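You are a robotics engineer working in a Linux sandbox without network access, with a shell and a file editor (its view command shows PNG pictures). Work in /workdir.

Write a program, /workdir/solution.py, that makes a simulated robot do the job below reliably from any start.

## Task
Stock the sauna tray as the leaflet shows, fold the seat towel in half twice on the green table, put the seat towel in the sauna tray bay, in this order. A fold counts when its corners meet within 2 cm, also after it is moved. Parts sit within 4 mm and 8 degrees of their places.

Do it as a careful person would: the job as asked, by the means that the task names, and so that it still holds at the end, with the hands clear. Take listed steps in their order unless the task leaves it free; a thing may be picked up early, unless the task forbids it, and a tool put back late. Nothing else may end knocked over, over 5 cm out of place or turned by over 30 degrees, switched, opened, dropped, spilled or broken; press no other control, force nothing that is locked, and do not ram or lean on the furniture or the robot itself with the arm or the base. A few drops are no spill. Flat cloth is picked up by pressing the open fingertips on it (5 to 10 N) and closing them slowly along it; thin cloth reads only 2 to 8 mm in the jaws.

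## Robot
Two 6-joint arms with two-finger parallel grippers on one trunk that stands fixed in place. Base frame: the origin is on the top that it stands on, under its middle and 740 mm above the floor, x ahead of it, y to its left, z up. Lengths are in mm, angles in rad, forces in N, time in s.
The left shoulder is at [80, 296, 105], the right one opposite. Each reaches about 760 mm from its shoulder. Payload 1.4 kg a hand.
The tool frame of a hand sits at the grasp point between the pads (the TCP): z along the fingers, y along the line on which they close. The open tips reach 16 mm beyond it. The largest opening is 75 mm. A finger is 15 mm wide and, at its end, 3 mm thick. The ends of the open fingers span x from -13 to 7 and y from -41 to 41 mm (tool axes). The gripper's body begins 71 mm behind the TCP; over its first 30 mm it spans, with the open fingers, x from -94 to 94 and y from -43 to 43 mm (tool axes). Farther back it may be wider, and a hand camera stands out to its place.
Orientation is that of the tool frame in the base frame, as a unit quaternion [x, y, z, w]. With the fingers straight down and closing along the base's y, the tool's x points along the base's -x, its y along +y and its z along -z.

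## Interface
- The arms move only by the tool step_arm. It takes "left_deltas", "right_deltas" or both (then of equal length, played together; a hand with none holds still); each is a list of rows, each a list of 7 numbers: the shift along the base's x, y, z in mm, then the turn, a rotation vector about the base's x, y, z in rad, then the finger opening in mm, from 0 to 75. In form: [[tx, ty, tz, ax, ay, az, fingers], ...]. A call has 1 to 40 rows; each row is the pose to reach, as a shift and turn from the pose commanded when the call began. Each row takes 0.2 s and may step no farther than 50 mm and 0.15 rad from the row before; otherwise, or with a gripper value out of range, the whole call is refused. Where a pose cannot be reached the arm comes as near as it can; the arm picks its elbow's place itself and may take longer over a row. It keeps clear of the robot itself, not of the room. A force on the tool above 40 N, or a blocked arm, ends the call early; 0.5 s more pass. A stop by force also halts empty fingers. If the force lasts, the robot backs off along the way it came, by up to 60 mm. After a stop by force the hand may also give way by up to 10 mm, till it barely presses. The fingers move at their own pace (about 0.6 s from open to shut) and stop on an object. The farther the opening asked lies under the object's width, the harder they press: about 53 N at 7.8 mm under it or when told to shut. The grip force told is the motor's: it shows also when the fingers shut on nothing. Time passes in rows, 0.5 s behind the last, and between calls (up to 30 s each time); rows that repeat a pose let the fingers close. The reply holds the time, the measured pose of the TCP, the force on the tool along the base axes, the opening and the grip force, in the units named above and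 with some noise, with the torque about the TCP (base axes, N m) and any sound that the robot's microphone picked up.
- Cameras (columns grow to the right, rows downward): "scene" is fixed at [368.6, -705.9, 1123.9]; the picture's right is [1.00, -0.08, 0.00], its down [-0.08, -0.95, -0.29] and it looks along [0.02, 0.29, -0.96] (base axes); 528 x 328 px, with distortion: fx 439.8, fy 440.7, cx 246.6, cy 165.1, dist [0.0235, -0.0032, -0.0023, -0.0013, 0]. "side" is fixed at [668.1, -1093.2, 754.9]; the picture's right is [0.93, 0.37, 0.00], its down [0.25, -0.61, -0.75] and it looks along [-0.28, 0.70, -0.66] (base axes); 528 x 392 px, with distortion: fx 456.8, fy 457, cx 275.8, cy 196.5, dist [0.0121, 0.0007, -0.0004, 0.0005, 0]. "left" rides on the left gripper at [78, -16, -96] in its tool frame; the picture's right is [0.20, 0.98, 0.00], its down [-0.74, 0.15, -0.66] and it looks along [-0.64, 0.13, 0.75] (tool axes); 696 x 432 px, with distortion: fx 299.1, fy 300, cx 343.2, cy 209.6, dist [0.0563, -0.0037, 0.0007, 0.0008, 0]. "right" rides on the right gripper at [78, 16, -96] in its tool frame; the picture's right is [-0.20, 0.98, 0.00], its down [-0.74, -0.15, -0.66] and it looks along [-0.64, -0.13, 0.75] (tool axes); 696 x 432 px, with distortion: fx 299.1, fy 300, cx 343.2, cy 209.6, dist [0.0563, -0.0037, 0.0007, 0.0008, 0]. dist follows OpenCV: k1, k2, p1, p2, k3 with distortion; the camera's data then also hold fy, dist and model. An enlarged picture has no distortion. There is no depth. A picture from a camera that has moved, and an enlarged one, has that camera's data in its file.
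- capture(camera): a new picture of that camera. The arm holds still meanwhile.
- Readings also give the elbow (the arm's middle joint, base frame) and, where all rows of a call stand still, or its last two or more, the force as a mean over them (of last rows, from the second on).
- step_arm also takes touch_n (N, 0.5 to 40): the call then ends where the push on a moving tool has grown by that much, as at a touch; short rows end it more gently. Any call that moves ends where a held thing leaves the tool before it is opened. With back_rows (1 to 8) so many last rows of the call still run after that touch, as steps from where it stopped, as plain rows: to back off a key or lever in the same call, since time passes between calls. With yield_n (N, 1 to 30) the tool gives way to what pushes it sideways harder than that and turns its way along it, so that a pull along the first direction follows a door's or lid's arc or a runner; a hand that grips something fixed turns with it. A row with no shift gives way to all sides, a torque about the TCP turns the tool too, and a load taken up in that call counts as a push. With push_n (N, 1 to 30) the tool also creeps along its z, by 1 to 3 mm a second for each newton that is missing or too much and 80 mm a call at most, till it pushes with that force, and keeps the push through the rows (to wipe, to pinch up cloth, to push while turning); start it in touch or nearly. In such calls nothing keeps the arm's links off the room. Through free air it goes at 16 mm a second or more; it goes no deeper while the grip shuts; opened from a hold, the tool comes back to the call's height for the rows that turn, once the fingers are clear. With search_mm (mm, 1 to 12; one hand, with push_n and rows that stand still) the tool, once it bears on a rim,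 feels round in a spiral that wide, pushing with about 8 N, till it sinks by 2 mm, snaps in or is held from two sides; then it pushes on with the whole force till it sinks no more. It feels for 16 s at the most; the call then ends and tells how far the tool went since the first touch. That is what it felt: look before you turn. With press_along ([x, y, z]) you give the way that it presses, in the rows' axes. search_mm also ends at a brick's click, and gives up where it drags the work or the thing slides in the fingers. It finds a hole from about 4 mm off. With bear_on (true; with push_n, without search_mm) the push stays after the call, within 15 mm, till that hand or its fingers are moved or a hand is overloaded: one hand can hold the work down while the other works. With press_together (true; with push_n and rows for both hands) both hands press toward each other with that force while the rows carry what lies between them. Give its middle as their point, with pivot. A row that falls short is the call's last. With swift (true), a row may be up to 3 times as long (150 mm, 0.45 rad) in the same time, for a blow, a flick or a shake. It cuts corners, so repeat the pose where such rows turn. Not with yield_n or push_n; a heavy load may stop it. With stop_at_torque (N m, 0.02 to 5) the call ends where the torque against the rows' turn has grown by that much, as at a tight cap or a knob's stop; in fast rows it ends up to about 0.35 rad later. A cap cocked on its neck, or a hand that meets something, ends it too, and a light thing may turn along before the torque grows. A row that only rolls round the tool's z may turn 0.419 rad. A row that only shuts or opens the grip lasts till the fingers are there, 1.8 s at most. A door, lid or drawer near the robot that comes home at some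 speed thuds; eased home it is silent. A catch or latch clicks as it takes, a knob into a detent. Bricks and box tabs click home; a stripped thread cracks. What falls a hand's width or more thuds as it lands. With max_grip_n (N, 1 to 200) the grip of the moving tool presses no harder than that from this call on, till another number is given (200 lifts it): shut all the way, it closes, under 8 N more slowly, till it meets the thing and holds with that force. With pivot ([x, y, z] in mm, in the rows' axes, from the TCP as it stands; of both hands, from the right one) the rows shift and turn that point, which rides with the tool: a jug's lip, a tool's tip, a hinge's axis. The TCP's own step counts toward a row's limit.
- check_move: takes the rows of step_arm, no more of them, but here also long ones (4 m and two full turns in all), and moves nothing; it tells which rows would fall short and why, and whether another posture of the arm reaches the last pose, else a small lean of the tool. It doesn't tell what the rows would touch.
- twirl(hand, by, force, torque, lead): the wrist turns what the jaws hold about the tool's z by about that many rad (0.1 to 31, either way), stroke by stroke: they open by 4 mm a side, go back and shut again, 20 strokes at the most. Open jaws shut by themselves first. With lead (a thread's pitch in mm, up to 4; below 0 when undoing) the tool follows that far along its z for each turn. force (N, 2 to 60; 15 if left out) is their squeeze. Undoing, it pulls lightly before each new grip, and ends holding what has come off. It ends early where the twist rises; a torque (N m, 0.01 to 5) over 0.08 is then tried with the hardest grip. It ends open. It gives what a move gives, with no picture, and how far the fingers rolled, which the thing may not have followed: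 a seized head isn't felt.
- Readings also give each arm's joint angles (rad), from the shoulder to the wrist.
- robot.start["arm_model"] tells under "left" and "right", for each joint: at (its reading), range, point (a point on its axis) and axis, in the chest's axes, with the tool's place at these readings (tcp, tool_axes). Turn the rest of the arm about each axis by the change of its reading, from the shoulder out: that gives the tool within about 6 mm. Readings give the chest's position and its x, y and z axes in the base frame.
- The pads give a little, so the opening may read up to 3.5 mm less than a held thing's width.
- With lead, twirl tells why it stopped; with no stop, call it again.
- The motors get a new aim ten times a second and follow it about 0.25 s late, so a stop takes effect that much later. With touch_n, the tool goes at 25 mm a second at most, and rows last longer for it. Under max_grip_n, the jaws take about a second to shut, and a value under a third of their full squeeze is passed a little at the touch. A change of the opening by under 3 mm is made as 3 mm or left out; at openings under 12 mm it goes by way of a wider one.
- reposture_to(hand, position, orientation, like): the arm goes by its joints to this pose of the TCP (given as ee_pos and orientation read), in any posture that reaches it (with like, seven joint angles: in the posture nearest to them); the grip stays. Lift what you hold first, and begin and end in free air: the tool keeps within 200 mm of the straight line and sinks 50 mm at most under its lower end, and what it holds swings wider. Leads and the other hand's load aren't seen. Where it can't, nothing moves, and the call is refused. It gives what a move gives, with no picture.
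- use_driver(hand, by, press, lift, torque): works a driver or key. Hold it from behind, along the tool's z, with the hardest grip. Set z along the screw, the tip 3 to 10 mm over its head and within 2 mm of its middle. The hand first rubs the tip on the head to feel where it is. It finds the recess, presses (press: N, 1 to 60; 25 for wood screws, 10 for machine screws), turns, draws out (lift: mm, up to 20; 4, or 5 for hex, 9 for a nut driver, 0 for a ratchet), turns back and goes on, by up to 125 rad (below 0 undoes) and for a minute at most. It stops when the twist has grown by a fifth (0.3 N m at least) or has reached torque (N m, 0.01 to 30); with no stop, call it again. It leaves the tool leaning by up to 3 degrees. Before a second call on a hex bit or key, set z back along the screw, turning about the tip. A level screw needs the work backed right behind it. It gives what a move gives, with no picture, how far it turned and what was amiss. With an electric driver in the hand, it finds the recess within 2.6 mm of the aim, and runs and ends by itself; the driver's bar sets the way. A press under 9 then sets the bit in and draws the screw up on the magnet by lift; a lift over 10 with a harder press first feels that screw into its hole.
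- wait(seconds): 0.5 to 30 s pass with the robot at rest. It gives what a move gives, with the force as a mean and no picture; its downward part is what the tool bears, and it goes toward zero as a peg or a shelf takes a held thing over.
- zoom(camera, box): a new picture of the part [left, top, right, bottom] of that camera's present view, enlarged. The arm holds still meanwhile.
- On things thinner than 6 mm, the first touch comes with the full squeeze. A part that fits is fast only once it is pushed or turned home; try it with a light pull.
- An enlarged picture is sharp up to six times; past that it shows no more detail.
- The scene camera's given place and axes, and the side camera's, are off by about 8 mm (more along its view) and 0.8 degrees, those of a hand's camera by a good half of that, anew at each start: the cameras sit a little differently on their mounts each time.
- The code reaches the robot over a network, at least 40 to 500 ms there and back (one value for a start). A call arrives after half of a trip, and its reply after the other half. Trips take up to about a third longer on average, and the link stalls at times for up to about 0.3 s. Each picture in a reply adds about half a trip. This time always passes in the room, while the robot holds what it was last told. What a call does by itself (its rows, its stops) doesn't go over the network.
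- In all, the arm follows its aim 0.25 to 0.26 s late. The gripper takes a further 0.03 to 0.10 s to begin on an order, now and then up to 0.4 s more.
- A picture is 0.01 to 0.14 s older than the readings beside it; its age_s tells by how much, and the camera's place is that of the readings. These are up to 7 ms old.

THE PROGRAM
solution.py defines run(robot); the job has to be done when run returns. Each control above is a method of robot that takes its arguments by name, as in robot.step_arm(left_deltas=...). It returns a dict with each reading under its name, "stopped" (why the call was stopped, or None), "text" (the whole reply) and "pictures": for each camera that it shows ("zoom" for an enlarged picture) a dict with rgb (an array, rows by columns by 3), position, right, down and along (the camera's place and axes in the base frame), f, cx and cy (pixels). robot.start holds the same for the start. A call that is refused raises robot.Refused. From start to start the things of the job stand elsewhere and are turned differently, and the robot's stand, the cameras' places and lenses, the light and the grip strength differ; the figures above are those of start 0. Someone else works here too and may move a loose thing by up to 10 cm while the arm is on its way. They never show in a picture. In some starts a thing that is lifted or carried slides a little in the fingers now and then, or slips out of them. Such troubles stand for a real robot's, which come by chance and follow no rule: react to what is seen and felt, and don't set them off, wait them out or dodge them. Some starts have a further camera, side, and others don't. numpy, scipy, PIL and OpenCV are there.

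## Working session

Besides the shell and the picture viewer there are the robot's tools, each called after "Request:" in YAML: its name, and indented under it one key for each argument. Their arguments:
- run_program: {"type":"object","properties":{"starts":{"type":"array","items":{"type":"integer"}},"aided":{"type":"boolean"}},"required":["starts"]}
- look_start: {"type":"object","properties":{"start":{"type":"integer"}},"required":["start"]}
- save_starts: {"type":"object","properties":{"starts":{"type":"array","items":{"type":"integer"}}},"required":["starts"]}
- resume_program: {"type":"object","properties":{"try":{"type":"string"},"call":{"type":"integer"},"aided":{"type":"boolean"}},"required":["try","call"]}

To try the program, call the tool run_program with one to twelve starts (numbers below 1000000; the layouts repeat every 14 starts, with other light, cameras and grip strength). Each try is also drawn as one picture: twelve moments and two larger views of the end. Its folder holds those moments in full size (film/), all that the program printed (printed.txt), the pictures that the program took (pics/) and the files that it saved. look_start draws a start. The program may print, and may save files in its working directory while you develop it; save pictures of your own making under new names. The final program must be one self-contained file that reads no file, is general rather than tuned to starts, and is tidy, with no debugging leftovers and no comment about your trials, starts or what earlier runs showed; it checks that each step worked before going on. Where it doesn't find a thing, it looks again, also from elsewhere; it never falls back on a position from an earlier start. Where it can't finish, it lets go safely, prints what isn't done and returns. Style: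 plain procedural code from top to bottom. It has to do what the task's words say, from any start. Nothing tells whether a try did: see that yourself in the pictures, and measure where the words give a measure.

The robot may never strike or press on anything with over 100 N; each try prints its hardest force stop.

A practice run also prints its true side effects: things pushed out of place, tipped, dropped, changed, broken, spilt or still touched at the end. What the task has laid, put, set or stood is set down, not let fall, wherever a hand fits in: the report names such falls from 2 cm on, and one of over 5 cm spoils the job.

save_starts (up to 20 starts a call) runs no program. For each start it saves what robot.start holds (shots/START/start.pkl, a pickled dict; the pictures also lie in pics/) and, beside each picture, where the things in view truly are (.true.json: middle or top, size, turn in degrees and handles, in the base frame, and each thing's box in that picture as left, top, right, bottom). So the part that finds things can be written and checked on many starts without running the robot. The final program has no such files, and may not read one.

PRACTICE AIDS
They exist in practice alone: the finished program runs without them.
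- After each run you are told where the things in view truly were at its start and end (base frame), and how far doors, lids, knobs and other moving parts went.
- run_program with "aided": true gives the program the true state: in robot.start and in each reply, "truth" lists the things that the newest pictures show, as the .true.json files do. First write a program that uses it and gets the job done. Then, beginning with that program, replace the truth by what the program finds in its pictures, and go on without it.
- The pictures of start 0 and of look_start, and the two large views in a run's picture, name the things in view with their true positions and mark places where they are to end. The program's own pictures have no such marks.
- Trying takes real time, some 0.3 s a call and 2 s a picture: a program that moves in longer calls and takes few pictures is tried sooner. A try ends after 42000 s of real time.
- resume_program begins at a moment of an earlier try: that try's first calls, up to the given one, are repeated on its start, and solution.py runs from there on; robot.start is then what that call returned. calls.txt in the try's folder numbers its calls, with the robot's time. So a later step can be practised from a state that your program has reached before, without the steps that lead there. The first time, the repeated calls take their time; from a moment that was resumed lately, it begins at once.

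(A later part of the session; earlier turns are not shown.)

```bash
cd /workdir; sed -n 106,345p dev/src/80_stocking.py; grep -c "no way to take" runs/0[78]*/log.txt | grep -v ":0"; awk '$1>=255 && $1<=350' runs/085_start194/log.txt | grep -vE "locate .* (lotion|birch|tar)" | cut -c1-150
```

```text
def load_pose(job):
    return tool_now(job, "right") @ job.load.held


def tool_for(job, pose):
    """The tool's pose that gives the held part this pose."""
    return pose @ inv(job.load.held)


def slid(job):
    """How far the held part is thought to have slid in the fingers."""
    return norm(middle_of(PARTS[job.load.name], job.load.held) - middle_of(PARTS[job.load.name], job.load.taken))


def agreement(view, part, pose, doubt, reach):
    """How well the view's edges and colours bear out that the part is close to this pose."""
    pose, _, share = fit_edges(view, part, pose, pose, doubt, reach)
    return share + colour_scores(view, part, pose[None])[0] + edge_scores(view, outline(view, part, pose), pose[None], 1)[0]


def see_load(job):
    """Note how far the held part has slid down and turned in the fingers, if its ends and colours clearly show that."""
    part, tool, pose = PARTS[job.load.name], tool_now(job, "right"), load_pose(job)
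    view = hide_parts(job, look(job, "right"), pose)
    view.scale = view.lens[0, 0] / 130
    x, z, angle = grid(np.r_[0:5, -4:0], np.r_[0:5, -4:0], [0, -0.03, 0.03]).T
    moves, costs = [shift(x, 0, z) @ turn(1, angle)], [0.7 * abs(angle)]
    length, angle = grid(np.arange(7, 57, 1.5), np.arange(-0.35, 0.36, 0.025)).T
    for down in [-tool[2, :3], job.load.down][:1 + (-tool[2, :3] @ job.load.down < 0.95)]:
        moves.append(shift(*np.outer(unit(down * [1, 0, 1]), length)) @ turn(1, angle))
        costs.append(0.17 + 0.005 * length + 0.7 * abs(angle))
    poses, edges = tool @ np.vstack(moves) @ job.load.held, outline(view, part, pose)
    end = abs(edges[:, 3:] @ job.load.held[1, :3]) > 0.6
    far = project(view, apply(pose, edges[:, :3]))[:, 1] < project(view, middle_of(part, pose)[None])[0, 1]
    scores = 2 * colour_scores(view, part, poses, 2) - np.concatenate(costs)
    for chosen, weight in ((end & far, 1), (end & ~far, 1), (~end, 2)):
        if chosen.any():
            scores += weight * edge_scores(view, edges[chosen], poses, 1.5)
    if scores.argmax() >= len(x):
        job.load.held = inv(tool) @ poses[scores.argmax()]
    job.load.down = -tool[2, :3]


def lower(job, hand, *goals, step=3.5):
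    """Go gently through these poses till the hand meets something. Tells whether it did."""
    return play(job, paced({hand: straight(job, hand, *goals)}, step), touch_n=7) is not None


def lift(job, height, step=12):
    follow(job, {"right": straight(job, "right", raised(tool_now(job, "right"), height))}, step)


def stand_off(job, plan, opening):
    """How far back from its grasp, and how wide open, the hand can arrive without coming close to the part."""
    lengths, openings = np.arange(55, 116, 10), np.minimum(opening + np.array([0, 10, 20]), 75)
    path = joints_for(job, "right", backed_off(plan.pick, lengths))
    rooms = np.array([clearance(job, "right", path, wide, solids_but(job)) for wide in openings])
    rooms = np.minimum(rooms, 3 * np.minimum.accumulate(rooms, 1))
    i, j = np.unravel_index((np.minimum(rooms, 25) - 0.05 * lengths - 0.1 * openings[:, None]).argmax(), rooms.shape)
    return path[j], openings[i]


def take(job, plan):
    """Grasp a part and lift it. A posture in which that fails is barred for the next plans."""
    name, part, opening = plan.name, PARTS[plan.name], min(plan.width + PICK_PLAY, 75)
    job.poses[name] = plan.pick @ inv(plan.grasp)
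    job.barred.append(joints_for(job, "right", plan.pick))
    travel(job, "right", *stand_off(job, plan, opening))
    pose = sight(job, look(job, "right"), name)
    if pose is None or norm(around(part, pose, 0) - around(part, job.poses[name], 0), axis=1).max() > 14:
        forget(job, name)
        raise Trouble(f"the {name} is no longer where it was")
    away = norm((tool_now(job, "right") - plan.pick)[:3, 3])
    follow(job, {"right": straight(job, "right", *backed_off(pose @ plan.grasp, [away - 6, 45]))}, 12)
    follow(job, {"right": straight(job, "right", pose @ plan.grasp)}, 10, {"right": opening})
    settle(job, "right", pose @ plan.grasp, 1.5, 2)
    if norm((tool_now(job, "right") - pose @ plan.grasp)[:3, 3]) > 7:
        let_go(job, opening)
        raise Trouble(f"the hand did not get down to the {name}")
    set_fingers(job, "right", [0] * 3, max_grip_n=GRIP_FORCE)
    tool = tool_now(job, "right")
    held = shift(0, -middle_of(part, inv(tool) @ pose)[1], 0) @ inv(tool) @ pose
    job.load = SimpleNamespace(name=name, width=plan.width, held=held, taken=held, down=-tool[2, :3])
    if not holding(job):
        let_go(job, opening)
        raise Trouble(f"the fingers missed the {name}")
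    del job.poses[name], job.barred[-1]
    lift(job, 38)
    see_load(job)


def let_go(job, opening):
    """Open the fingers and draw them back till they are clear, or as far as there is room."""
    job.load = None
    set_fingers(job, "right", [min(opening, 75)] * 2)
    lengths = np.arange(0, 121, 5)
    path = joints_for(job, "right", backed_off(tool_now(job, "right"), lengths))
    room = clearance(job, "right", path, gap(job, "right"), solids_but(job))
    usable = np.cumprod((joint_room(path) > -0.02) & ((lengths <= 55) | (room > 2)))
    gain = np.minimum(room, 18) + np.minimum(lengths, 55) - 0.03 * lengths
    follow(job, {"right": path[:max(2, np.where(usable, gain, -np.inf).argmax() + 1)]}, 12)


def nudge(job, name):
    """Slide a part that can't be grasped where it is."""
    tool, way = plan_nudge(job, name)
    travel(job, "right", joints_for(job, "right", raised(tool, 35)), 3)
    lower(job, "right", tool, shift(0, 0, -8) @ tool)
    play(job, paced({"right": straight(job, "right", way @ tool_now(job, "right"))}, 5), **PRESS)
    job.poses[name] = way @ job.poses[name]
    lift(job, 35)


def carry(job, goal):
    """Bring the held part over a pose, high enough to allow for its sliding down on the way, and look at it there."""
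    part = PARTS[job.load.name]
    points = apply(job.load.held, np.vstack([part.skin[::7, :3], part.pieces[0][::19]]))
    height, lean = grid([58, 46, 34, 22, 14], [0, 0.15, 0.3]).T
    tool = tool_for(job, goal)
    outward = shift(*tool[:3, 3]) @ turn(2, heading(tool[:3, 3] - arm_foot("right")))
    postures = joints_for(job, "right", shift(0, 0, height) @ outward @ turn(1, -lean) @ inv(outward) @ tool)
    room = clearance(job, "right", postures, job.load.width, solids_but(job), np.c_[points, np.full(len(points), 2)])
    best = (np.minimum(room, 16) + 0.2 * height - 10 * lean).argmax()
    points = np.vstack([points, points - tool[2, :3] * np.clip(room[best] - 12, 0, 25)])
    travel(job, "right", postures[best], load=np.c_[points, np.full(len(points), 2)])
    see_load(job)


def land(job, start, depth):
    """Lower the held part from a pose of the tool, by the depth or as far as is in reach, till it meets something."""
    tools = shift(0, 0, np.linspace(0, -depth, 12)) @ start
    lower(job, "right", start, tools[np.cumprod(in_reach(joints_for(job, "right", tools))).sum() - 1], step=4)


def set_down(job, rest):
    """Put the held part on the table."""
    carry(job, rest)
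    land(job, tool_for(job, shift(0, 0, 20) @ rest), 35 + slid(job))
    job.poses[job.load.name] = flattened(job, job.load.name, load_pose(job))
    let_go(job, job.load.width + PICK_PLAY)


def see_tray(job):
    """The tray's pose as the hand's camera sees it, past any part that it holds."""
    view = hide_parts(job, look(job, "right"))
    for piece in PARTS[job.load.name].pieces if job.load else []:
        hide(view, apply(load_pose(job), piece))
    doubt = doubt_about(job.tray, view.pose, 1.5, 0.005) + resting_doubt(TRAY, job.tray, 1.5, 0.008)
    tray, _, share = fit_edges(view, TRAY, job.tray, job.tray, doubt, 7)
    if share < 0.3 and in_sight(view, project(view, apply(tray, TRAY.edges[:, :3]))).sum() > 80:
        raise Trouble("the tray is no longer where it was")
    return tray


def tipped(part, side, stages):
    """Poses of a part over its seat as it leans towards a corner.

    A stage gives the share of the lean, how far the corner is inside the walls, and how far under the rim.
    """
    lean = np.cross([0, 0, 1], side * (0.2 if part.round else np.minimum(4.5 / part.size, 0.17)))
    corner = side * part.size / 2
    poses = [to_pose([*corner - inset * side + [0, 0, POCKET_DEPTH - sunk], *share * lean]) for share, inset, sunk in stages]
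    return poses @ shift(*-corner)


def roomiest_sides(job, seated):
    """The corners towards which the held part can lean over its pocket, those with the most room first."""
    part = PARTS[job.load.name]
    sides = rings([(1, 0)], 8) if part.round else grid([-1, 1], [-1, 1], [0])
    tools = tool_for(job, seated @ [tipped(part, side, [(1, 4, -6), (1, -4, 4)]) for side in sides])
    top = apply(job.load.held, part.pieces[0][part.pieces[0][:, 2] > 40])
    room = clearance(job, "right", joints_for(job, "right", tools), job.load.width, solids_but(job), np.c_[top, 0 * top[:, 0]]).min(1)
    return sides[np.argsort(-room)][:(room > min(room.max() - 1, 6)).sum()]


def tip_in(job, seat, side):
    """Dip the held part into its pocket by a corner, draw it against the walls, right it and lower it.

    Gives how deep it went in, or 0 if it strayed from the pocket.
    """
    part, seated = PARTS[job.load.name], job.tray @ seat
    high, low, dipped = tipped(part, side, [(1, 4.5, -11), (1, 4.5, -5), (1, 4.5, 13)])
    if not lower(job, "right", tool_for(job, seated @ high), step=5):
        seated = see_tray(job) @ seat
        lower(job, "right", *tool_for(job, seated @ [low, dipped]), step=3)
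    beyond = POCKET_DEPTH - apply(inv(seated) @ load_pose(job), side[None] * part.size / 2)[0, 2] - 3.5
    felt = beyond * (beyond < 4)
    job.load.held = inv(tool_now(job, "right")) @ shift(0, 0, felt) @ load_pose(job)
    stages = [(1, 1, 3), (1, -3, 3), (1, -6, 3.5), *np.linspace((0.8, -6, 4), (0, -6, 6), 6), (0, -4, 7), (0, -2, 7), (0, -1, 7)]
    poses = tool_for(job, shift(0, 0, felt - beyond) @ seated @ tipped(part, side, stages))
    play(job, {"right": reachable(job, "right", poses)}, touch_n=22)
    for drop, step in ((7, 2), (32, 3.5), (14, 3.5)):
        lower(job, "right", shift(0, 0, -drop) @ tool_now(job, "right"), step=step)
        *aside, height = (inv(seated) @ load_pose(job))[:3, 3]
        if norm(aside) > 9 or not 4 < height < POCKET_DEPTH - 5:
            break
    return (POCKET_DEPTH - height) * (norm(aside) < 9)


def seat_merits(job, name, tray):
    """How well the hand's camera shows the part standing in its pocket of a tray with this pose, and standing on the rim."""
    part, pose, merits = PARTS[name], tray @ inv(job.tray) @ job.poses[name], []
    view = hide_parts(job, look(job, "right", around(part, pose, 45)), job.poses[name])
    view.floor, view.scale = TRAY_SIZE[2] + 2, view.lens[0, 0] / norm((pose - view.pose)[:3, 3])
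    for height in (0, POCKET_DEPTH):
        stance = shift(0, 0, height) @ pose
        merits.append(agreement(view, part, stance, doubt_about(stance, stance, (2.5, 2.5, 1.5), 0.02), 6))
    return merits


def check_pocket(job, name):
    """Look at a part's pocket, from up to three places, and note whether the part stands in it."""
    job.poses[name], merits = pocket_pose(job, name), []
    for reach in (200, 260, 320):
        face(job, "right", middle_of(PARTS[name], job.poses[name]), reach, reach + 60)
        merits.append(seat_merits(job, name, job.tray))
        if max(merits[-1]) < 1.0:
            merits[-1] = np.maximum(merits[-1], seat_merits(job, name, see_tray(job)))
        seated, perched = np.mean(merits, 0)
        if seated > max(1.0, perched + 0.15) or seated < 0.4:
            break
    job.stocked = [other for other in job.stocked if other != name]
    if seated > max(0.8, perched):
        job.stocked.append(name)
    else:
        del job.poses[name]


def insert(job, rest):
    """Stand the held part in its pocket."""
    name, seat = job.load.name, inv(job.tray) @ rest
    if not slid(job):
        carry(job, shift(0, 0, POCKET_DEPTH) @ rest)
    for attempt in range(4):
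        if slid(job) > 6:
            raise Trouble(f"the {name} has slid in the fingers")
        sides = roomiest_sides(job, job.tray @ seat)
        if tip_in(job, seat, sides[attempt % len(sides)]) > POCKET_DEPTH - 8:
            job.poses[name] = pocket_pose(job, name)
            let_go(job, job.load.width + RELEASE_PLAY)
runs/070_start145/log.txt:4
runs/077_start169/log.txt:5
runs/082_start172/log.txt:1
runs/085_start194/log.txt:3
255 t513   step r 6 d 134.1 77.7 23.4 at 392 -268 123 F -2 -0 -2 gap 31.4 56.3  
256 t513   held 256 lotion bottle moved -0.0 0.0 -0.0 | -0.0 -0.0 0.0 err -1.2 -0.9 -0.8
257 t518   step r 19 d 0.4 -1.1 -74.7 at 390 -270 63 F -1 0 -0 gap 31.4 57.1 {'touch_n': 7} stopped in row 18 (right hand): the force on the tool chan
257 t518 LET_GO
258 t520   step r 2 d 0.0 0.0 0.0 at 391 -270 63 F -1 -1 -1 gap 50.4 0.0  
259 t522   step r 7 d -0.3 0.5 75.0 at 391 -269 135 F -1 -0 -0 gap 50.4 0.1  
259 t522 LOOK_OVER honey bottle
260 t525   step r 7 d -184.3 64.7 7.9 at 207 -208 148 F -0 -0 1 gap 50.4 0.1  
261 t525   locate 261 right honey bottle col 0.64 share 0.45 moved -1.4 -0.3 -1.0 | -0.1 -0.0 -0.2 err -1.3 -1.4 -2.2
261 t525   locate 261 right honey bottle col 0.44 share 0.23 moved -2.8 -0.1 3.6 | -0.0 1.7 -0.0 err 0.8 -13.4 -19.6
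261 t525   locate 261 right honey bottle col 0.47 share 0.24 moved -6.1 0.1 -2.0 | -0.0 7.7 0.0 err 0.9 -11.6 -19.4
261 t525   locate 261 right honey bottle col 0.45 share 0.18 moved 3.3 0.1 -2.6 | -0.0 -4.7 0.0 err 1.5 -11.6 -19.4
261 t525   locate 261 right honey bottle col 0.63 share 0.66 moved -1.9 1.7 -0.3 | 0.0 0.0 0.3 err -1.7 0.4 -0.3
261 t525   locate 261 right honey bottle col 0.63 share 0.66 moved 13.9 1.9 -0.2 | 0.0 0.0 -0.1 err -2.0 0.5 -0.2
261 t525   locate 261 right honey bottle col 0.62 share 0.60 moved 5.9 -13.8 0.2 | -0.0 0.0 -0.4 err -1.9 0.9 0.2
261 t525 PLAN honey bottle pocket -inf t-180 h48 w41
262 t529   step r 3 d -30.0 -66.1 -17.4 at 177 -272 131 F -0 0 -0 gap 2.8 0.2  
263 t532   step r 14 d -16.9 -6.0 -43.5 at 161 -276 97 F 0 0 0 gap 2.8 0.0 {'touch_n': 7} stopped in row 12 (right hand): the force on the tool change
264 t536   step r 14 d 64.4 -26.3 0.3 at 224 -301 90 F -0 0 -1 gap 2.8 0.0 {'push_n': 7} 
265 t537   step r 3 d -0.1 0.0 35.0 at 226 -301 124 F -1 -0 -1 gap 2.8 0.1  
265 t537 SAY Trying again: the hand has no way to take the honey bottle where it was.
265 t537 RECOVER honey bottle
266 t539   step r 5 d -0.1 0.0 40.0 at 226 -302 163 F -1 1 -0 gap 2.8 0.0  
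267 t544   step r 20 d -310.1 -293.4 138.2 at -81 -595 304 F -0 -1 1 gap 2.8 0.0  
268 t545   step r 3 d -87.8 39.2 28.2 at -170 -556 330 F -0 0 1 gap 2.8 0.1  
270 t545   locate 270 scene tray col 0.79 share 0.83 moved 6.8 7.3 1.5 | -0.2 0.1 -0.1 
272 t545   locate 272 scene honey bottle col 0.12 share 0.11 moved -0.2 -11.4 -4.0 | -0.3 0.0 -0.1 err 8.8 -20.6 15.7
272 t545   locate 272 scene honey bottle col 0.69 share 0.64 moved 1.4 -0.2 2.8 | 0.0 -2.8 -0.0 err 3.5 -2.6 0.3
272 t545   locate 272 scene honey bottle col 0.73 share 0.44 moved 17.4 0.1 4.0 | 0.0 -16.4 0.0 err 3.3 -3.3 0.6
272 t545   locate 272 scene honey bottle col 0.70 share 0.62 moved -1.5 0.2 -0.0 | -0.0 11.9 0.0 err 3.6 -3.1 0.7
273 t545 LOOK_OVER honey bottle
274 t556   step r 20 d 367.8 65.9 -157.0 at 199 -489 173 F -0 -1 1 gap 2.8 0.0  
275 t558   step r 6 d 24.6 84.4 -26.3 at 223 -407 147 F 1 -1 -0 gap 2.8 0.0  
276 t558   locate 276 right honey bottle col 0.12 share 0.09 moved 3.0 -9.1 -0.5 | -0.1 -0.0 0.1 err 12.0 -18.5 19.2
276 t558   locate 276 right honey bottle col 0.78 share 0.75 moved 1.9 -0.1 -0.6 | 0.1 -3.2 0.0 err 0.2 -1.6 0.3
276 t558   locate 276 right honey bottle col 0.78 share 0.75 moved -1.8 0.1 -3.7 | 0.0 11.6 0.0 err 0.2 -1.7 0.5
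276 t558   locate 276 right honey bottle col 0.78 share 0.74 moved 20.1 0.1 1.1 | 0.1 -18.1 0.0 err 0.1 -1.7 0.6
276 t558 PLAN honey bottle pocket -inf t-180 h48 w41
277 t591   step r 12 d -12.8 101.8 -56.8 at 208 -306 92 F 2 -1 0 gap 2.8 0.1  
278 t595   step r 13 d 2.9 0.1 -44.6 at 209 -305 56 F -0 -0 2 gap 2.8 0.0 {'touch_n': 7} stopped in row 13 (right hand): the force on the tool changed
279 t598   step r 14 d 26.6 -64.0 0.3 at 237 -367 38 F -1 1 -1 gap 2.8 0.2 {'push_n': 7} 
280 t600   step r 3 d -0.1 0.0 35.0 at 237 -368 70 F 0 -0 -1 gap 2.8 0.0  
280 t600 SAY Trying again: the hand has no way to take the honey bottle where it was.
280 t600 RECOVER honey bottle
281 t601   step r 4 d -0.1 0.0 40.0 at 236 -369 111 F -1 0 -0 gap 2.8 0.0  
282 t602   step r 2 d -0.0 0.0 20.0 at 237 -370 133 F -2 0 0 gap 2.8 0.1  
283 t607   step r 19 d -405.3 -186.2 198.8 at -167 -552 329 F 0 -1 -0 gap 2.8 0.0  
285 t607   locate 285 scene tray col 0.79 share 0.83 moved 6.8 7.3 1.5 | -0.2 0.1 -0.2 
287 t607   locate 287 scene honey bottle col 0.03 share 0.06 moved -9.2 -1.5 0.2 | -0.0 5.7 -0.1 err 15.4 -63.2 -1.2
287 t607   locate 287 scene honey bottle col 0.71 share 0.41 moved 17.3 0.6 2.2 | 0.0 -9.4 0.0 err 2.7 -7.4 1.1
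287 t607   locate 287 scene honey bottle col 0.40 share 0.18 moved 1.5 -0.1 -1.3 | 0.0 -3.0 -0.0 err 0.1 -27.5 0.4
287 t607   locate 287 scene honey bottle col 0.57 share 0.27 moved -6.6 0.4 -2.1 | -0.0 20.8 -0.0 err 3.0 -9.5 0.9
288 t607 FIND_PARTS scene
302 t607   locate 293 scene honey bottle col 0.74 share 0.77 moved -4.3 -0.2 2.9 | 0.0 0.4 -0.0 err 2.8 -3.7 0.3
302 t607   locate 293 scene honey bottle col 0.44 share 0.16 moved -0.7 -0.1 -0.9 | 0.0 -4.1 -0.0 err 1.9 -26.6 0.4
302 t607   locate 293 scene honey bottle col 0.29 share 0.46 moved -5.7 -0.1 -5.0 | 0.0 14.3 0.0 err -19.7 2.3 0.4
302 t607   locate 293 scene honey bottle col 0.41 share 0.27 moved 0.3 0.0 -0.9 | 0.0 -0.4 0.0 err 16.8 1.8 0.5
302 t607   locate 302 scene honey bottle col 0.24 share 0.12 moved -1.7 -0.1 -0.0 | 0.0 -0.0 0.1 err 463.3 -199.1 25.0
302 t607   locate 292 scene honey bottle col 0.28 share 0.18 moved -4.1 3.1 0.1 | 0.0 0.0 0.2 err 84.9 236.1 20.1
302 t607   locate 296 scene honey bottle col 0.03 share 0.03 moved -1.2 -0.0 -0.1 | -0.0 0.1 0.0 err 192.9 55.9 0.5
302 t607   locate 292 scene honey bottle col 0.32 share 0.16 moved -2.8 -0.0 0.9 | -0.0 2.7 0.0 err 106.1 232.3 0.5
302 t607   locate 292 scene honey bottle col 0.29 share 0.31 moved 2.9 -0.4 -0.0 | 0.0 -0.0 -0.1 err -68.1 104.6 20.0
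302 t607   locate 297 scene honey bottle col 0.24 share 0.14 moved -6.2 -0.1 -0.9 | -0.0 3.6 0.0 err 302.3 14.3 0.4
302 t607   locate 297 scene honey bottle col 0.27 share 0.15 moved 6.7 -0.0 -0.8 | -0.0 -4.6 0.0 err 316.1 7.2 5.5
302 t607   locate 292 scene honey bottle col 0.31 share 0.17 moved 7.6 -0.1 3.3 | -0.0 -4.2 0.0 err 77.8 228.4 0.4
302 t607   locate 296 scene honey bottle col 0.08 share 0.05 moved 2.5 -0.0 1.1 | -0.0 -2.3 -0.0 err 175.6 65.1 0.5
302 t607   locate 297 scene honey bottle col 0.26 share 0.17 moved -11.5 0.2 2.0 | 0.0 2.0 -0.0 err 156.5 18.3 0.7
302 t607   locate 292 scene honey bottle col 0.21 share 0.16 moved 3.4 -0.8 -0.0 | -0.0 -0.0 -0.3 err 132.4 184.2 20.0
302 t607   locate 297 scene honey bottle col 0.28 share 0.13 moved 9.7 0.1 0.9 | 0.0 -3.1 0.0 err 189.5 15.2 0.6
302 t607   locate 301 scene honey bottle col 0.22 share 0.19 moved -0.2 0.0 -0.1 | 0.0 1.7 -0.0 err 490.0 -151.2 0.5
302 t607   locate 292 scene honey bottle col 0.27 share 0.14 moved -0.1 -0.1 3.1 | -0.0 -1.7 0.0 err 155.1 158.4 0.4
302 t607   locate 302 scene honey bottle col 0.12 share 0.10 moved -0.0 -4.2 -0.1 | 0.0 -0.0 -0.2 err 385.0 -291.2 49.9
302 t607   locate 298 scene honey bottle col 0.19 share 0.14 moved 4.9 -9.0 -0.1 | 0.0 0.0 -0.0 err 165.9 -168.0 24.9
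302 t607   locate 292 scene honey bottle col 0.30 share 0.21 moved -9.5 0.1 3.9 | 0.0 6.8 0.0 err -75.4 117.7 0.6
302 t607   locate 292 scene honey bottle col 0.15 share 0.15 moved 8.2 -0.1 -4.0 | -0.0 -11.4 -0.0 err 100.2 253.4 0.4
302 t607   locate 301 scene honey bottle col 0.20 share 0.10 moved -1.7 0.1 -1.1 | -0.0 -1.7 0.0 err 491.4 -181.0 30.6
302 t607   locate 297 scene honey bottle col 0.00 share 0.03 moved -2.0 -0.0 -0.1 | 0.0 0.4 0.0 err 167.3 1.1 0.5
303 t607   locate 303 scene honey bottle col 0.72 share 0.63 moved -0.4 -0.1 0.3 | 0.0 0.3 -0.0 err 3.0 -3.9 0.4
303 t607   locate 303 scene honey bottle col 0.72 share 0.63 moved 13.6 0.1 1.4 | 0.0 -14.5 -0.0 err 2.9 -4.0 0.6
303 t607   locate 303 scene honey bottle col 0.72 share 0.62 moved -7.2 0.1 -0.2 | -0.0 15.1 -0.0 err 3.0 -4.1 0.6
303 t607 LOOK_OVER honey bottle
304 t627   step r 20 d 439.1 162.8 -152.9 at 272 -393 180 F 1 0 1 gap 2.8 0.1  
305 t629   step r 7 d -40.0 140.8 -32.4 at 232 -252 147 F -1 -0 -0 gap 2.8 0.1  
306 t629   locate 306 right honey bottle col 0.73 share 0.76 moved 1.4 -0.2 -5.9 | 0.1 -0.1 0.0 err -2.4 -1.1 0.1
306 t629 PLAN honey bottle pocket -inf t-180 h48 w41
307 t664   step r 18 d -14.0 -60.6 -57.9 at 215 -313 89 F 1 -0 0 gap 2.8 0.1  
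308 t667   step r 13 d 2.2 1.0 -42.1 at 218 -311 56 F -0 -0 1 gap 2.8 0.0 {'touch_n': 7} stopped in row 13 (right hand): the force on the tool changed
309 t671   step r 14 d 49.4 -49.1 0.2 at 268 -359 42 F -1 2 0 gap 2.8 0.0 {'push_n': 7} 
310 t672   step r 3 d -0.1 0.0 35.0 at 269 -360 76 F -0 0 -1 gap 2.8 0.1  
310 t672 SAY Trying again: the hand has no way to take the honey bottle where it was.
310 t672 RECOVER honey bottle
311 t674   step r 4 d -0.1 0.0 40.0 at 269 -359 117 F 0 0 -1 gap 2.8 0.1  
312 t675   step r 3 d -0.0 0.0 20.0 at 269 -359 136 F 0 0 -1 gap 2.8 0.2  
313 t680   step r 19 d -436.8 -196.5 195.4 at -167 -555 332 F 0 -1 -0 gap 2.8 0.0  
315 t680   locate 315 scene tray col 0.79 share 0.83 moved 6.8 7.3 1.5 | -0.2 0.1 -0.2 
318 t680   locate 318 scene honey bottle col 0.62 share 0.23 moved 5.6 6.1 -19.2 | 0.3 13.8 0.4 err 4.3 -16.8 6.1
318 t680   locate 318 scene honey bottle col 0.71 share 0.67 moved 8.5 -0.0 -0.3 | 0.0 -11.1 0.0 err 3.1 -3.8 0.5
318 t680   locate 318 scene honey bottle col 0.71 share 0.67 moved -9.5 -0.4 0.8 | 0.0 3.8 -0.0 err 3.0 -3.4 0.1
318 t680   locate 318 scene honey bottle col 0.71 share 0.65 moved -12.5 -0.1 0.7 | -0.0 18.5 -0.0 err 3.1 -3.8 0.4
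318 t680 LOOK_OVER honey bottle
319 t690   step r 20 d 343.0 96.6 -179.8 at 175 -460 153 F -0 1 0 gap 2.8 0.1  
320 t692   step r 1 d 4.4 16.0 -5.5 at 180 -444 147 F -1 -1 1 gap 2.8 0.0  
321 t692   locate 321 right honey bottle col -0.00 share 0.13 moved -7.6 -0.3 -1.0 | 0.0 4.3 -0.0 err 17.9 -40.8 -0.2
321 t692   locate 321 right honey bottle col 0.78 share 0.77 moved -2.4 -0.2 -5.0 | 0.0 3.3 -0.0 err -0.8 -3.4 0.3
321 t692   locate 321 right honey bottle col 0.77 share 0.78 moved 9.2 0.2 3.3 | 0.0 -11.6 -0.0 err -1.4 -3.5 0.7
321 t692   locate 321 right honey bottle col 0.78 share 0.75 moved -7.0 -0.1 -6.9 | 0.0 18.1 -0.0 err -0.8 -3.4 0.4
321 t692 PLAN honey bottle relay 5 t60 h40 w41
321 t692 TAKE
322 t709   step r 8 d 93.8 115.6 -77.6 at 272 -328 68 F -1 0 -0 gap 56.6 0.1  
323 t709   locate 323 right honey bottle col 0.76 share 0.65 moved -0.1 1.3 -1.6 | -0.2 0.0 0.0 err -2.7 -1.7 0.7
324 t711   step r 1 d -3.8 1.7 -7.6 at 267 -326 61 F 0 -0 1 gap 56.6 0.0  
325 t713   step r 5 d -20.9 4.4 -39.4 at 246 -323 22 F 2 0 -1 gap 56.6 0.1  
326 t715   step r 3 d 0.0 0.0 0.0 at 245 -323 22 F 2 -0 2 gap 37.6 56.9 {'max_grip_n': 55} 
327 t716   step r 4 d -0.1 0.0 38.0 at 251 -323 57 F 0 0 -1 gap 37.6 56.6  
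328 t716   held 328 honey bottle moved 0.0 0.0 0.0 | 0.0 -0.0 0.0 err -0.8 -2.2 1.2
328 t716 SET_DOWN
329 t722   step r 19 d 259.0 -79.2 43.7 at 502 -399 101 F 1 -0 -0 gap 37.6 56.6  
330 t722   held 330 honey bottle moved 0.0 0.0 0.0 | 0.0 -0.0 0.0 err 1.6 -2.5 1.0
331 t728   step r 20 d 8.7 -3.6 -65.4 at 519 -407 44 F -1 -0 3 gap 37.6 56.6 {'touch_n': 7} 
332 t729   step r 2 d -8.5 4.2 -16.7 at 520 -406 45 F -2 0 -1 gap 37.6 56.9 {'touch_n': 7} stopped in row 2 (right hand): the force on the tool change
332 t729 LET_GO
333 t731   step r 2 d 0.0 0.0 0.0 at 520 -406 45 F -1 1 1 gap 56.6 0.1  
334 t732   step r 5 d -48.1 10.2 24.6 at 472 -397 68 F 1 -0 -1 gap 56.6 0.0  
334 t732 LOOK_OVER honey bottle
335 t734   step r 6 d -49.6 39.4 77.7 at 422 -356 147 F -0 -1 -2 gap 56.6 0.1  
336 t734 PLAN honey bottle pocket 8 t60 h48 w41
336 t734 TAKE
337 t737   step r 4 d 44.1 -38.4 -62.0 at 465 -393 84 F -0 -1 1 gap 56.6 0.0  
338 t737   locate 338 right honey bottle col 0.39 share 0.60 moved 1.7 -1.7 1.5 | 0.1 -0.1 -0.4 err 1.0 -3.2 0.5
339 t739   step r 2 d 17.2 -5.6 -8.8 at 481 -400 73 F -1 1 0 gap 56.6 0.0  
340 t741   step r 5 d 39.2 -8.1 -20.2 at 520 -408 53 F -2 0 0 gap 56.6 0.0  
341 t743   step r 3 d 0.0 0.0 0.0 at 521 -409 54 F 0 1 1 gap 37.5 56.8 {'max_grip_n': 55} 
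342 t744   step r 4 d -0.1 0.0 38.0 at 520 -410 88 F -0 1 -2 gap 37.5 57.1  
343 t744   held 343 honey bottle moved 0.0 0.0 0.0 | -0.0 0.0 0.0 err -0.9 -2.7 -0.7
343 t744 INSERT
344 t749   step r 12 d -140.4 -175.6 48.4 at 378 -584 139 F 0 0 0 gap 37.5 56.5  
345 t749   held 345 honey bottle moved 0.0 0.0 0.0 | -0.0 0.0 0.0 err -1.2 -3.0 1.7
346 t753   step r 14 d -1.1 -5.9 -47.9 at 378 -588 90 F -1 1 -2 gap 37.5 56.7 {'touch_n': 7} 
347 t753  tray -1.6 -1.8 1.4 foot -1.6 7.6 12.1 tilt 11.6 1.4 14.4
348 t756   step r 8 d -2.0 -3.0 -21.0 at 378 -590 76 F -1 0 1 gap 37.5 57.1 {'touch_n': 7} stopped in row 7 (right hand): the force on the tool change
349 t759   step r 12 d -0.1 2.4 -6.4 at 377 -587 66 F 0 0 -2 gap 37.5 56.8 {'touch_n': 22} 
350 t761   step r 4 d 0.0 -0.0 -7.0 at 377 -588 60 F 0 1 -0 gap 37.5 56.0 {'touch_n': 7} 
```

```bash
cd /workdir; cat dev/src/70_grasps.py
```

```text
# ---------------------------------------------------------------- choosing grasps

PICK_PLAY, RELEASE_PLAY, TIP_LENGTH = 16, 12, 16.0


def grasps_of(name):
    """The ways to take a part: tool poses in its frame, the widths between the pads, and how much each is worth."""
    part = PARTS[name]
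    top = part.size[2] - (32 if part.round else 8)
    sides = np.arange(1 if part.round else 4 // len(part.turns)) * np.pi / 2
    side, tilt, height, offset = grid(sides, np.radians(np.arange(-180, 180, 6)), np.arange(top, 10, -8), [-1, 0, 1]).T
    across = abs(np.sin(side)) > 0.5
    width, face = np.where(across, *part.size[:2]), np.where(across, *part.size[1::-1])
    wide = (face > 38) & (not part.round)
    tools = turn(2, side) @ shift(offset * np.where(wide, face / 2 - 11, 20.5 - face / 2), 0, height) @ turn(1, -tilt) @ DOWN
    body = moved(tools, np.vstack(hand_spheres("right", 0)[4:]))
    fits = (distance(body, [part_solid(name, np.eye(4))]) > 10) & ((offset == 0) | wide | (offset * np.sin(tilt) < -0.6))
    worth = -2.0 * across - 1.5 * abs(offset) - 0.06 * abs(height - 0.6 * part.size[2])
    return SimpleNamespace(tool=tools[fits], width=width[fits], worth=worth[fits])


def some(grasps, chosen):
    return SimpleNamespace(**{key: values[chosen] for key, values in vars(grasps).items()})


def backed_off(tool, length):
    return tool @ shift(0, 0, -np.asarray(length))


def raised(tool, height):
    """The right tool's pose so much higher; close to the arm's foot, also further from that."""
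    outward = (tool[..., :3, 3] - arm_foot("right")) * [1, 1, 0]
    way = unit(outward) * np.clip(1.5 - norm(outward, axis=-1, keepdims=True) / 100, 0, 0.5) + [0, 0, 1]
    return shift(*np.moveaxis(height * way, -1, 0)) @ tool


def rate_grasps(job, name, grasps, poses, play_room, solids):
    """For each pose of the part and each grasp, the best tool pose and a score for the room that it has.

    The hand has to come along its fingers, open by play_room, and rise or sink with the part.
    """
    tools = poses[:, None, None] @ turn(2, PARTS[name].turns)[:, None] @ grasps.tool
    q = joints_for(job, "right", tools)
    scores = np.full(tools.shape[:3], -np.inf)
    at = np.nonzero((joint_room(q) > 0.06) & (q[..., 1] > -0.8) & (abs(q[..., 4] - np.pi / 2) < 1.25) & (tools[..., 2, 2] < 0.15))
    room = np.full(len(at[0]), 16.0)
    for back, up in ((0, 0), (0, 38), (55, 0), (28, 0), (0, 19)):
        for width in set(grasps.width):
            i = np.nonzero((room > 0) & (grasps.width[at[2]] == width))[0]
            if len(i):
                way = joints_for(job, "right", raised(backed_off(tools[at][i], back), up))
                room[i] = np.minimum(room[i], clearance(job, "right", way, min(width + play_room * (up == 0), 75), solids))
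    strain = 3 * abs(q[at][:, 4] - np.pi / 2) + 0.7 * abs(q[at][:, 5])
    strain += 4 * (joint_room(joints_for(job, "right", raised(tools[at], 65))) < 0)
    scores[at] = np.where(room > 3, room - strain, -np.inf)
    best = scores.argmax(1)[:, None]
    return np.take_along_axis(tools, best[..., None, None], 1)[:, 0], np.take_along_axis(scores, best, 1)[:, 0]


def rate_picks(job, name, grasps, *ignored):
    tools, scores = rate_grasps(job, name, grasps, job.poses[name][None], PICK_PLAY, solids_but(job, name, *ignored))
    lever = norm((tools[0, :, :3, 3] - middle_of(PARTS[name], job.poses[name]))[:, :2], axis=1)
    q = joints_for(job, "right", tools[0])
    failed = sum(abs(q - barred).max(1) < 0.2 for barred in job.barred)
    return tools[0], scores[0] - 0.05 * lever - 6 * failed


def rate_insertions(job, name, grasps, *ignored):
    """Like rate_grasps, for the pocket; the hand camera has to see the part's foot."""
    tools, scores = rate_grasps(job, name, grasps, pocket_pose(job, name)[None], RELEASE_PLAY, solids_but(job, name, *ignored))
    foot = inv(grasps.tool @ mount(job, "right"))[:, :3, 3]
    slope = foot[:, 1] / np.maximum(foot[:, 2], 1)
    tilt = np.arccos(np.clip(-grasps.tool[:, 2, 2], -1, 1))
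    return tools[0], np.where((slope > -0.55) & (slope < -0.1), scores[0] - 2 * tilt, -np.inf)


def both(a, b):
    """The score of two things that both have to go well."""
    return 0.8 * np.minimum(a, b) + 0.2 * np.maximum(a, b)


def best_few(scores, count):
    return np.argsort(-scores)[:min(count, np.isfinite(scores).sum())]


def flattened(job, name, pose):
    """The nearest pose in which the part rests squarely on what is under it."""
    part = PARTS[name]
    axis = abs(pose[2, :3]).argmax()
    up = np.eye(3)[axis] * np.sign(pose[2, axis]) if axis == 2 or not part.round else unit(pose[2, :3] * [1, 1, 0])
    rest = to_pose(np.r_[0, 0, 0, Rotation.align_vectors([0, 0, 1], pose[:3, :3] @ up)[0].as_rotvec()]) @ pose
    middle = middle_of(part, pose)
    rest[:3, 3] += [*middle[:2], ground(job, middle) + part.size[axis] / 2] - middle_of(part, rest)
    return rest


def free_spots(job, name, stance, shunned):
    """Some poses on the open table or in the bay, well away from the shunned solids, where the part can be set down."""
    part = PARTS[name]
    places = places_round(arm_foot("right"), 570, 15)
    places[:, 2] = ground(job, places)
    within = abs(norm(places[:, :2] - arm_foot("right")[:2], axis=1) - 355) < 215
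    places = places[within & (on_table(job, places) > 70) & (places[:, 2] <= TRAY_FLOOR) & (places[:, 0] > 50)]
    stance = shift(*-middle_of(part, stance) * [1, 1, 0] - [0, 0, apply(stance, part.pieces[0])[:, 2].min()]) @ stance
    poses = shift(*job.rng.choice(places, 2500).T) @ turn(2, job.rng.uniform(0, 2 * np.pi, 2500)) @ stance
    skin = moved(poses, np.c_[part.skin[::9, :3], np.zeros(len(part.skin[::9]))])
    return poses[(distance(skin, solids_but(job, name)) > 25) & (distance(skin, shunned) > 110)][:400]


def rate_relays(job, name, grasps, takers, onward, spots):
    """For each of the takers, where best to set the part down for a grasp that has a good onward score."""
    tools, scores = np.zeros_like(grasps.tool), np.full(len(onward), -np.inf)
    seconds, solids = best_few(onward, 12), solids_but(job, name)
    if len(seconds) and len(takers) and len(spots):
        again = both(rate_grasps(job, name, some(grasps, seconds), spots, PICK_PLAY, solids)[1], onward[seconds]).max(1)
        kept = np.argsort(-again)[:6000 // len(takers)]
        sets, set_scores = rate_grasps(job, name, some(grasps, takers), spots[kept], PICK_PLAY, solids)
        total = both(set_scores + grasps.worth[takers], again[kept, None]) - 1 - 4 * (spots[kept, :1, 3] < 60) - np.clip(spots[kept, 1:2, 3] / 40 + 4, 0, 5)
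        tools[takers], scores[takers] = sets[total.argmax(0), np.arange(len(takers))], total.max(0)
    return tools, scores


def plan_move(job, name, shunned=(), held=None):
    """The grasp and tool poses that take a part to its pocket, or else to a spot where it can be taken better.

    With solids to shun, the part is only to be moved out of their way. With held, the grasp is already made.
    At the last, any spot will do where it stands and can be taken from above.
    """
    grasps = grasps_of(name)
    if held is None:
        pose = job.poses[name]
        picks, pick_scores = rate_picks(job, name, grasps)
    else:
        pose = tool_now(job, "right") @ held
        grasps.tool[0], grasps.width[0], grasps.worth[0] = inv(held), round(gap(job, "right")) + 2, 0
        picks, pick_scores = pose @ grasps.tool, np.where(np.arange(len(grasps.tool)), -np.inf, 10)
    places, direct = rate_insertions(job, name, grasps)
    direct, takers = direct + grasps.worth, best_few(pick_scores + grasps.worth, 40)
    options = [] if shunned else [(places, direct, True)]
    for stage in range(6):
        if options and max(both(pick_scores, scores).max() for _, scores, _ in options) > min(6, direct.max() - 2) - 2 * stage:
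            break
        upright = free_spots(job, name, np.eye(4), shunned)
        onward = direct if stage < 4 else np.where(grasps.tool[:, 2, 2] < -0.99, grasps.worth, -np.inf)
        if stage % 2 == 0 or pose[2, 2] > 0.9:
            options.append((*rate_relays(job, name, grasps, takers, onward, upright), False))
        else:
            lying = flattened(job, name, pose)
            tools = shift(0, 0, -ground(job, lying[:3, 3])) @ lying @ turn(2, PARTS[name].turns)[:, None] @ grasps.tool
            from_above = np.nonzero(((tools[..., 2, 2] < -0.6) & (tools[..., 2, 3] > 15)).any(0) & (grasps.tool[:, 2, 2] < 0.1))[0]
            standing = rate_relays(job, name, grasps, job.rng.permutation(from_above)[:80], onward, upright)[1]
            options.append((*rate_relays(job, name, grasps, takers, standing, free_spots(job, name, lying, shunned)), False))
    places, scores, pocket = max(options, key=lambda option: both(pick_scores, option[1]).max())
    i = both(pick_scores, scores).argmax()
    return SimpleNamespace(name=name, score=both(pick_scores, scores)[i], grasp=grasps.tool[i], width=grasps.width[i],
                           pick=picks[i], rest=places[i] @ inv(grasps.tool[i]), pocket=pocket)


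def plan_step(job, name):
    """The next move towards stocking a part: its own, or that of a neighbour that leaves the arm no room."""
    grasps = grasps_of(name)
    loose = [other for other in job.poses if other != name and other not in job.stocked]
    for rate, least in ((rate_insertions, 0), (rate_picks, 2)):
        now = rate(job, name, grasps)[1].max()
        enough = min(rate(job, name, grasps, *loose)[1].max() - 1, 7) if now < least else now
        if enough > now + 2:
            in_the_way = set(loose)
            for other in loose:
                if rate(job, name, grasps, *in_the_way - {other})[1].max() > enough:
                    in_the_way.remove(other)
            for other in sorted(in_the_way):
                aside = plan_move(job, other, [part_solid(each, job.poses[each]) for each in (name, other)])
                if aside.score > now:
                    return aside
    return plan_move(job, name)


def plan_nudge(job, name):
    """Tool poses that slide a part, with the shut fingers on its top, to where there is more room; and that shift."""
    part, pose, solids = PARTS[name], job.poses[name], solids_but(job, name)
    skin, ways = moved(pose, np.c_[part.skin[:, :3], np.zeros(len(part.skin))]), rings([(70, 0), (40, 0)], 16)
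    goals = middle_of(part, pose) + ways
    free = [distance(moved(shift(*(share * ways + [0, 0, 6]).T), skin[::5]), solids) for share in (0.3, 0.65, 1)]
    worth = np.minimum(free, 25).sum(0) + np.minimum(on_table(job, goals), 100) - 0.5 * abs(norm(goals - arm_foot("right"), axis=1) - 350)
    way = shift(*ways[(worth + job.rng.uniform(0, 8, len(ways))).argmax()])
    tops = job.rng.choice(skin[skin[:, 2] > skin[:, 2].max() - 2, :3], 3000)
    yaw, tilt, roll = job.rng.uniform([-np.pi, 0, -np.pi], [np.pi, 0.9, np.pi], (len(tops), 3)).T
    tools = backed_off(tool_at(tops, yaw, tilt, roll), TIP_LENGTH)
    room = clearance(job, "right", joints_for(job, "right", np.array([raised(tools, 35), tools, way @ tools])), 0, solids).min(0)
    best = (np.minimum(room, 12) - 5 * tilt - 0.2 * norm(tops - middle_of(part, pose), axis=1) - 50 * (room < 2)).argmax()
    if room[best] < 2:
        raise Trouble(f"the {name} is out of the hand's reach")
    return tools[best], way
```

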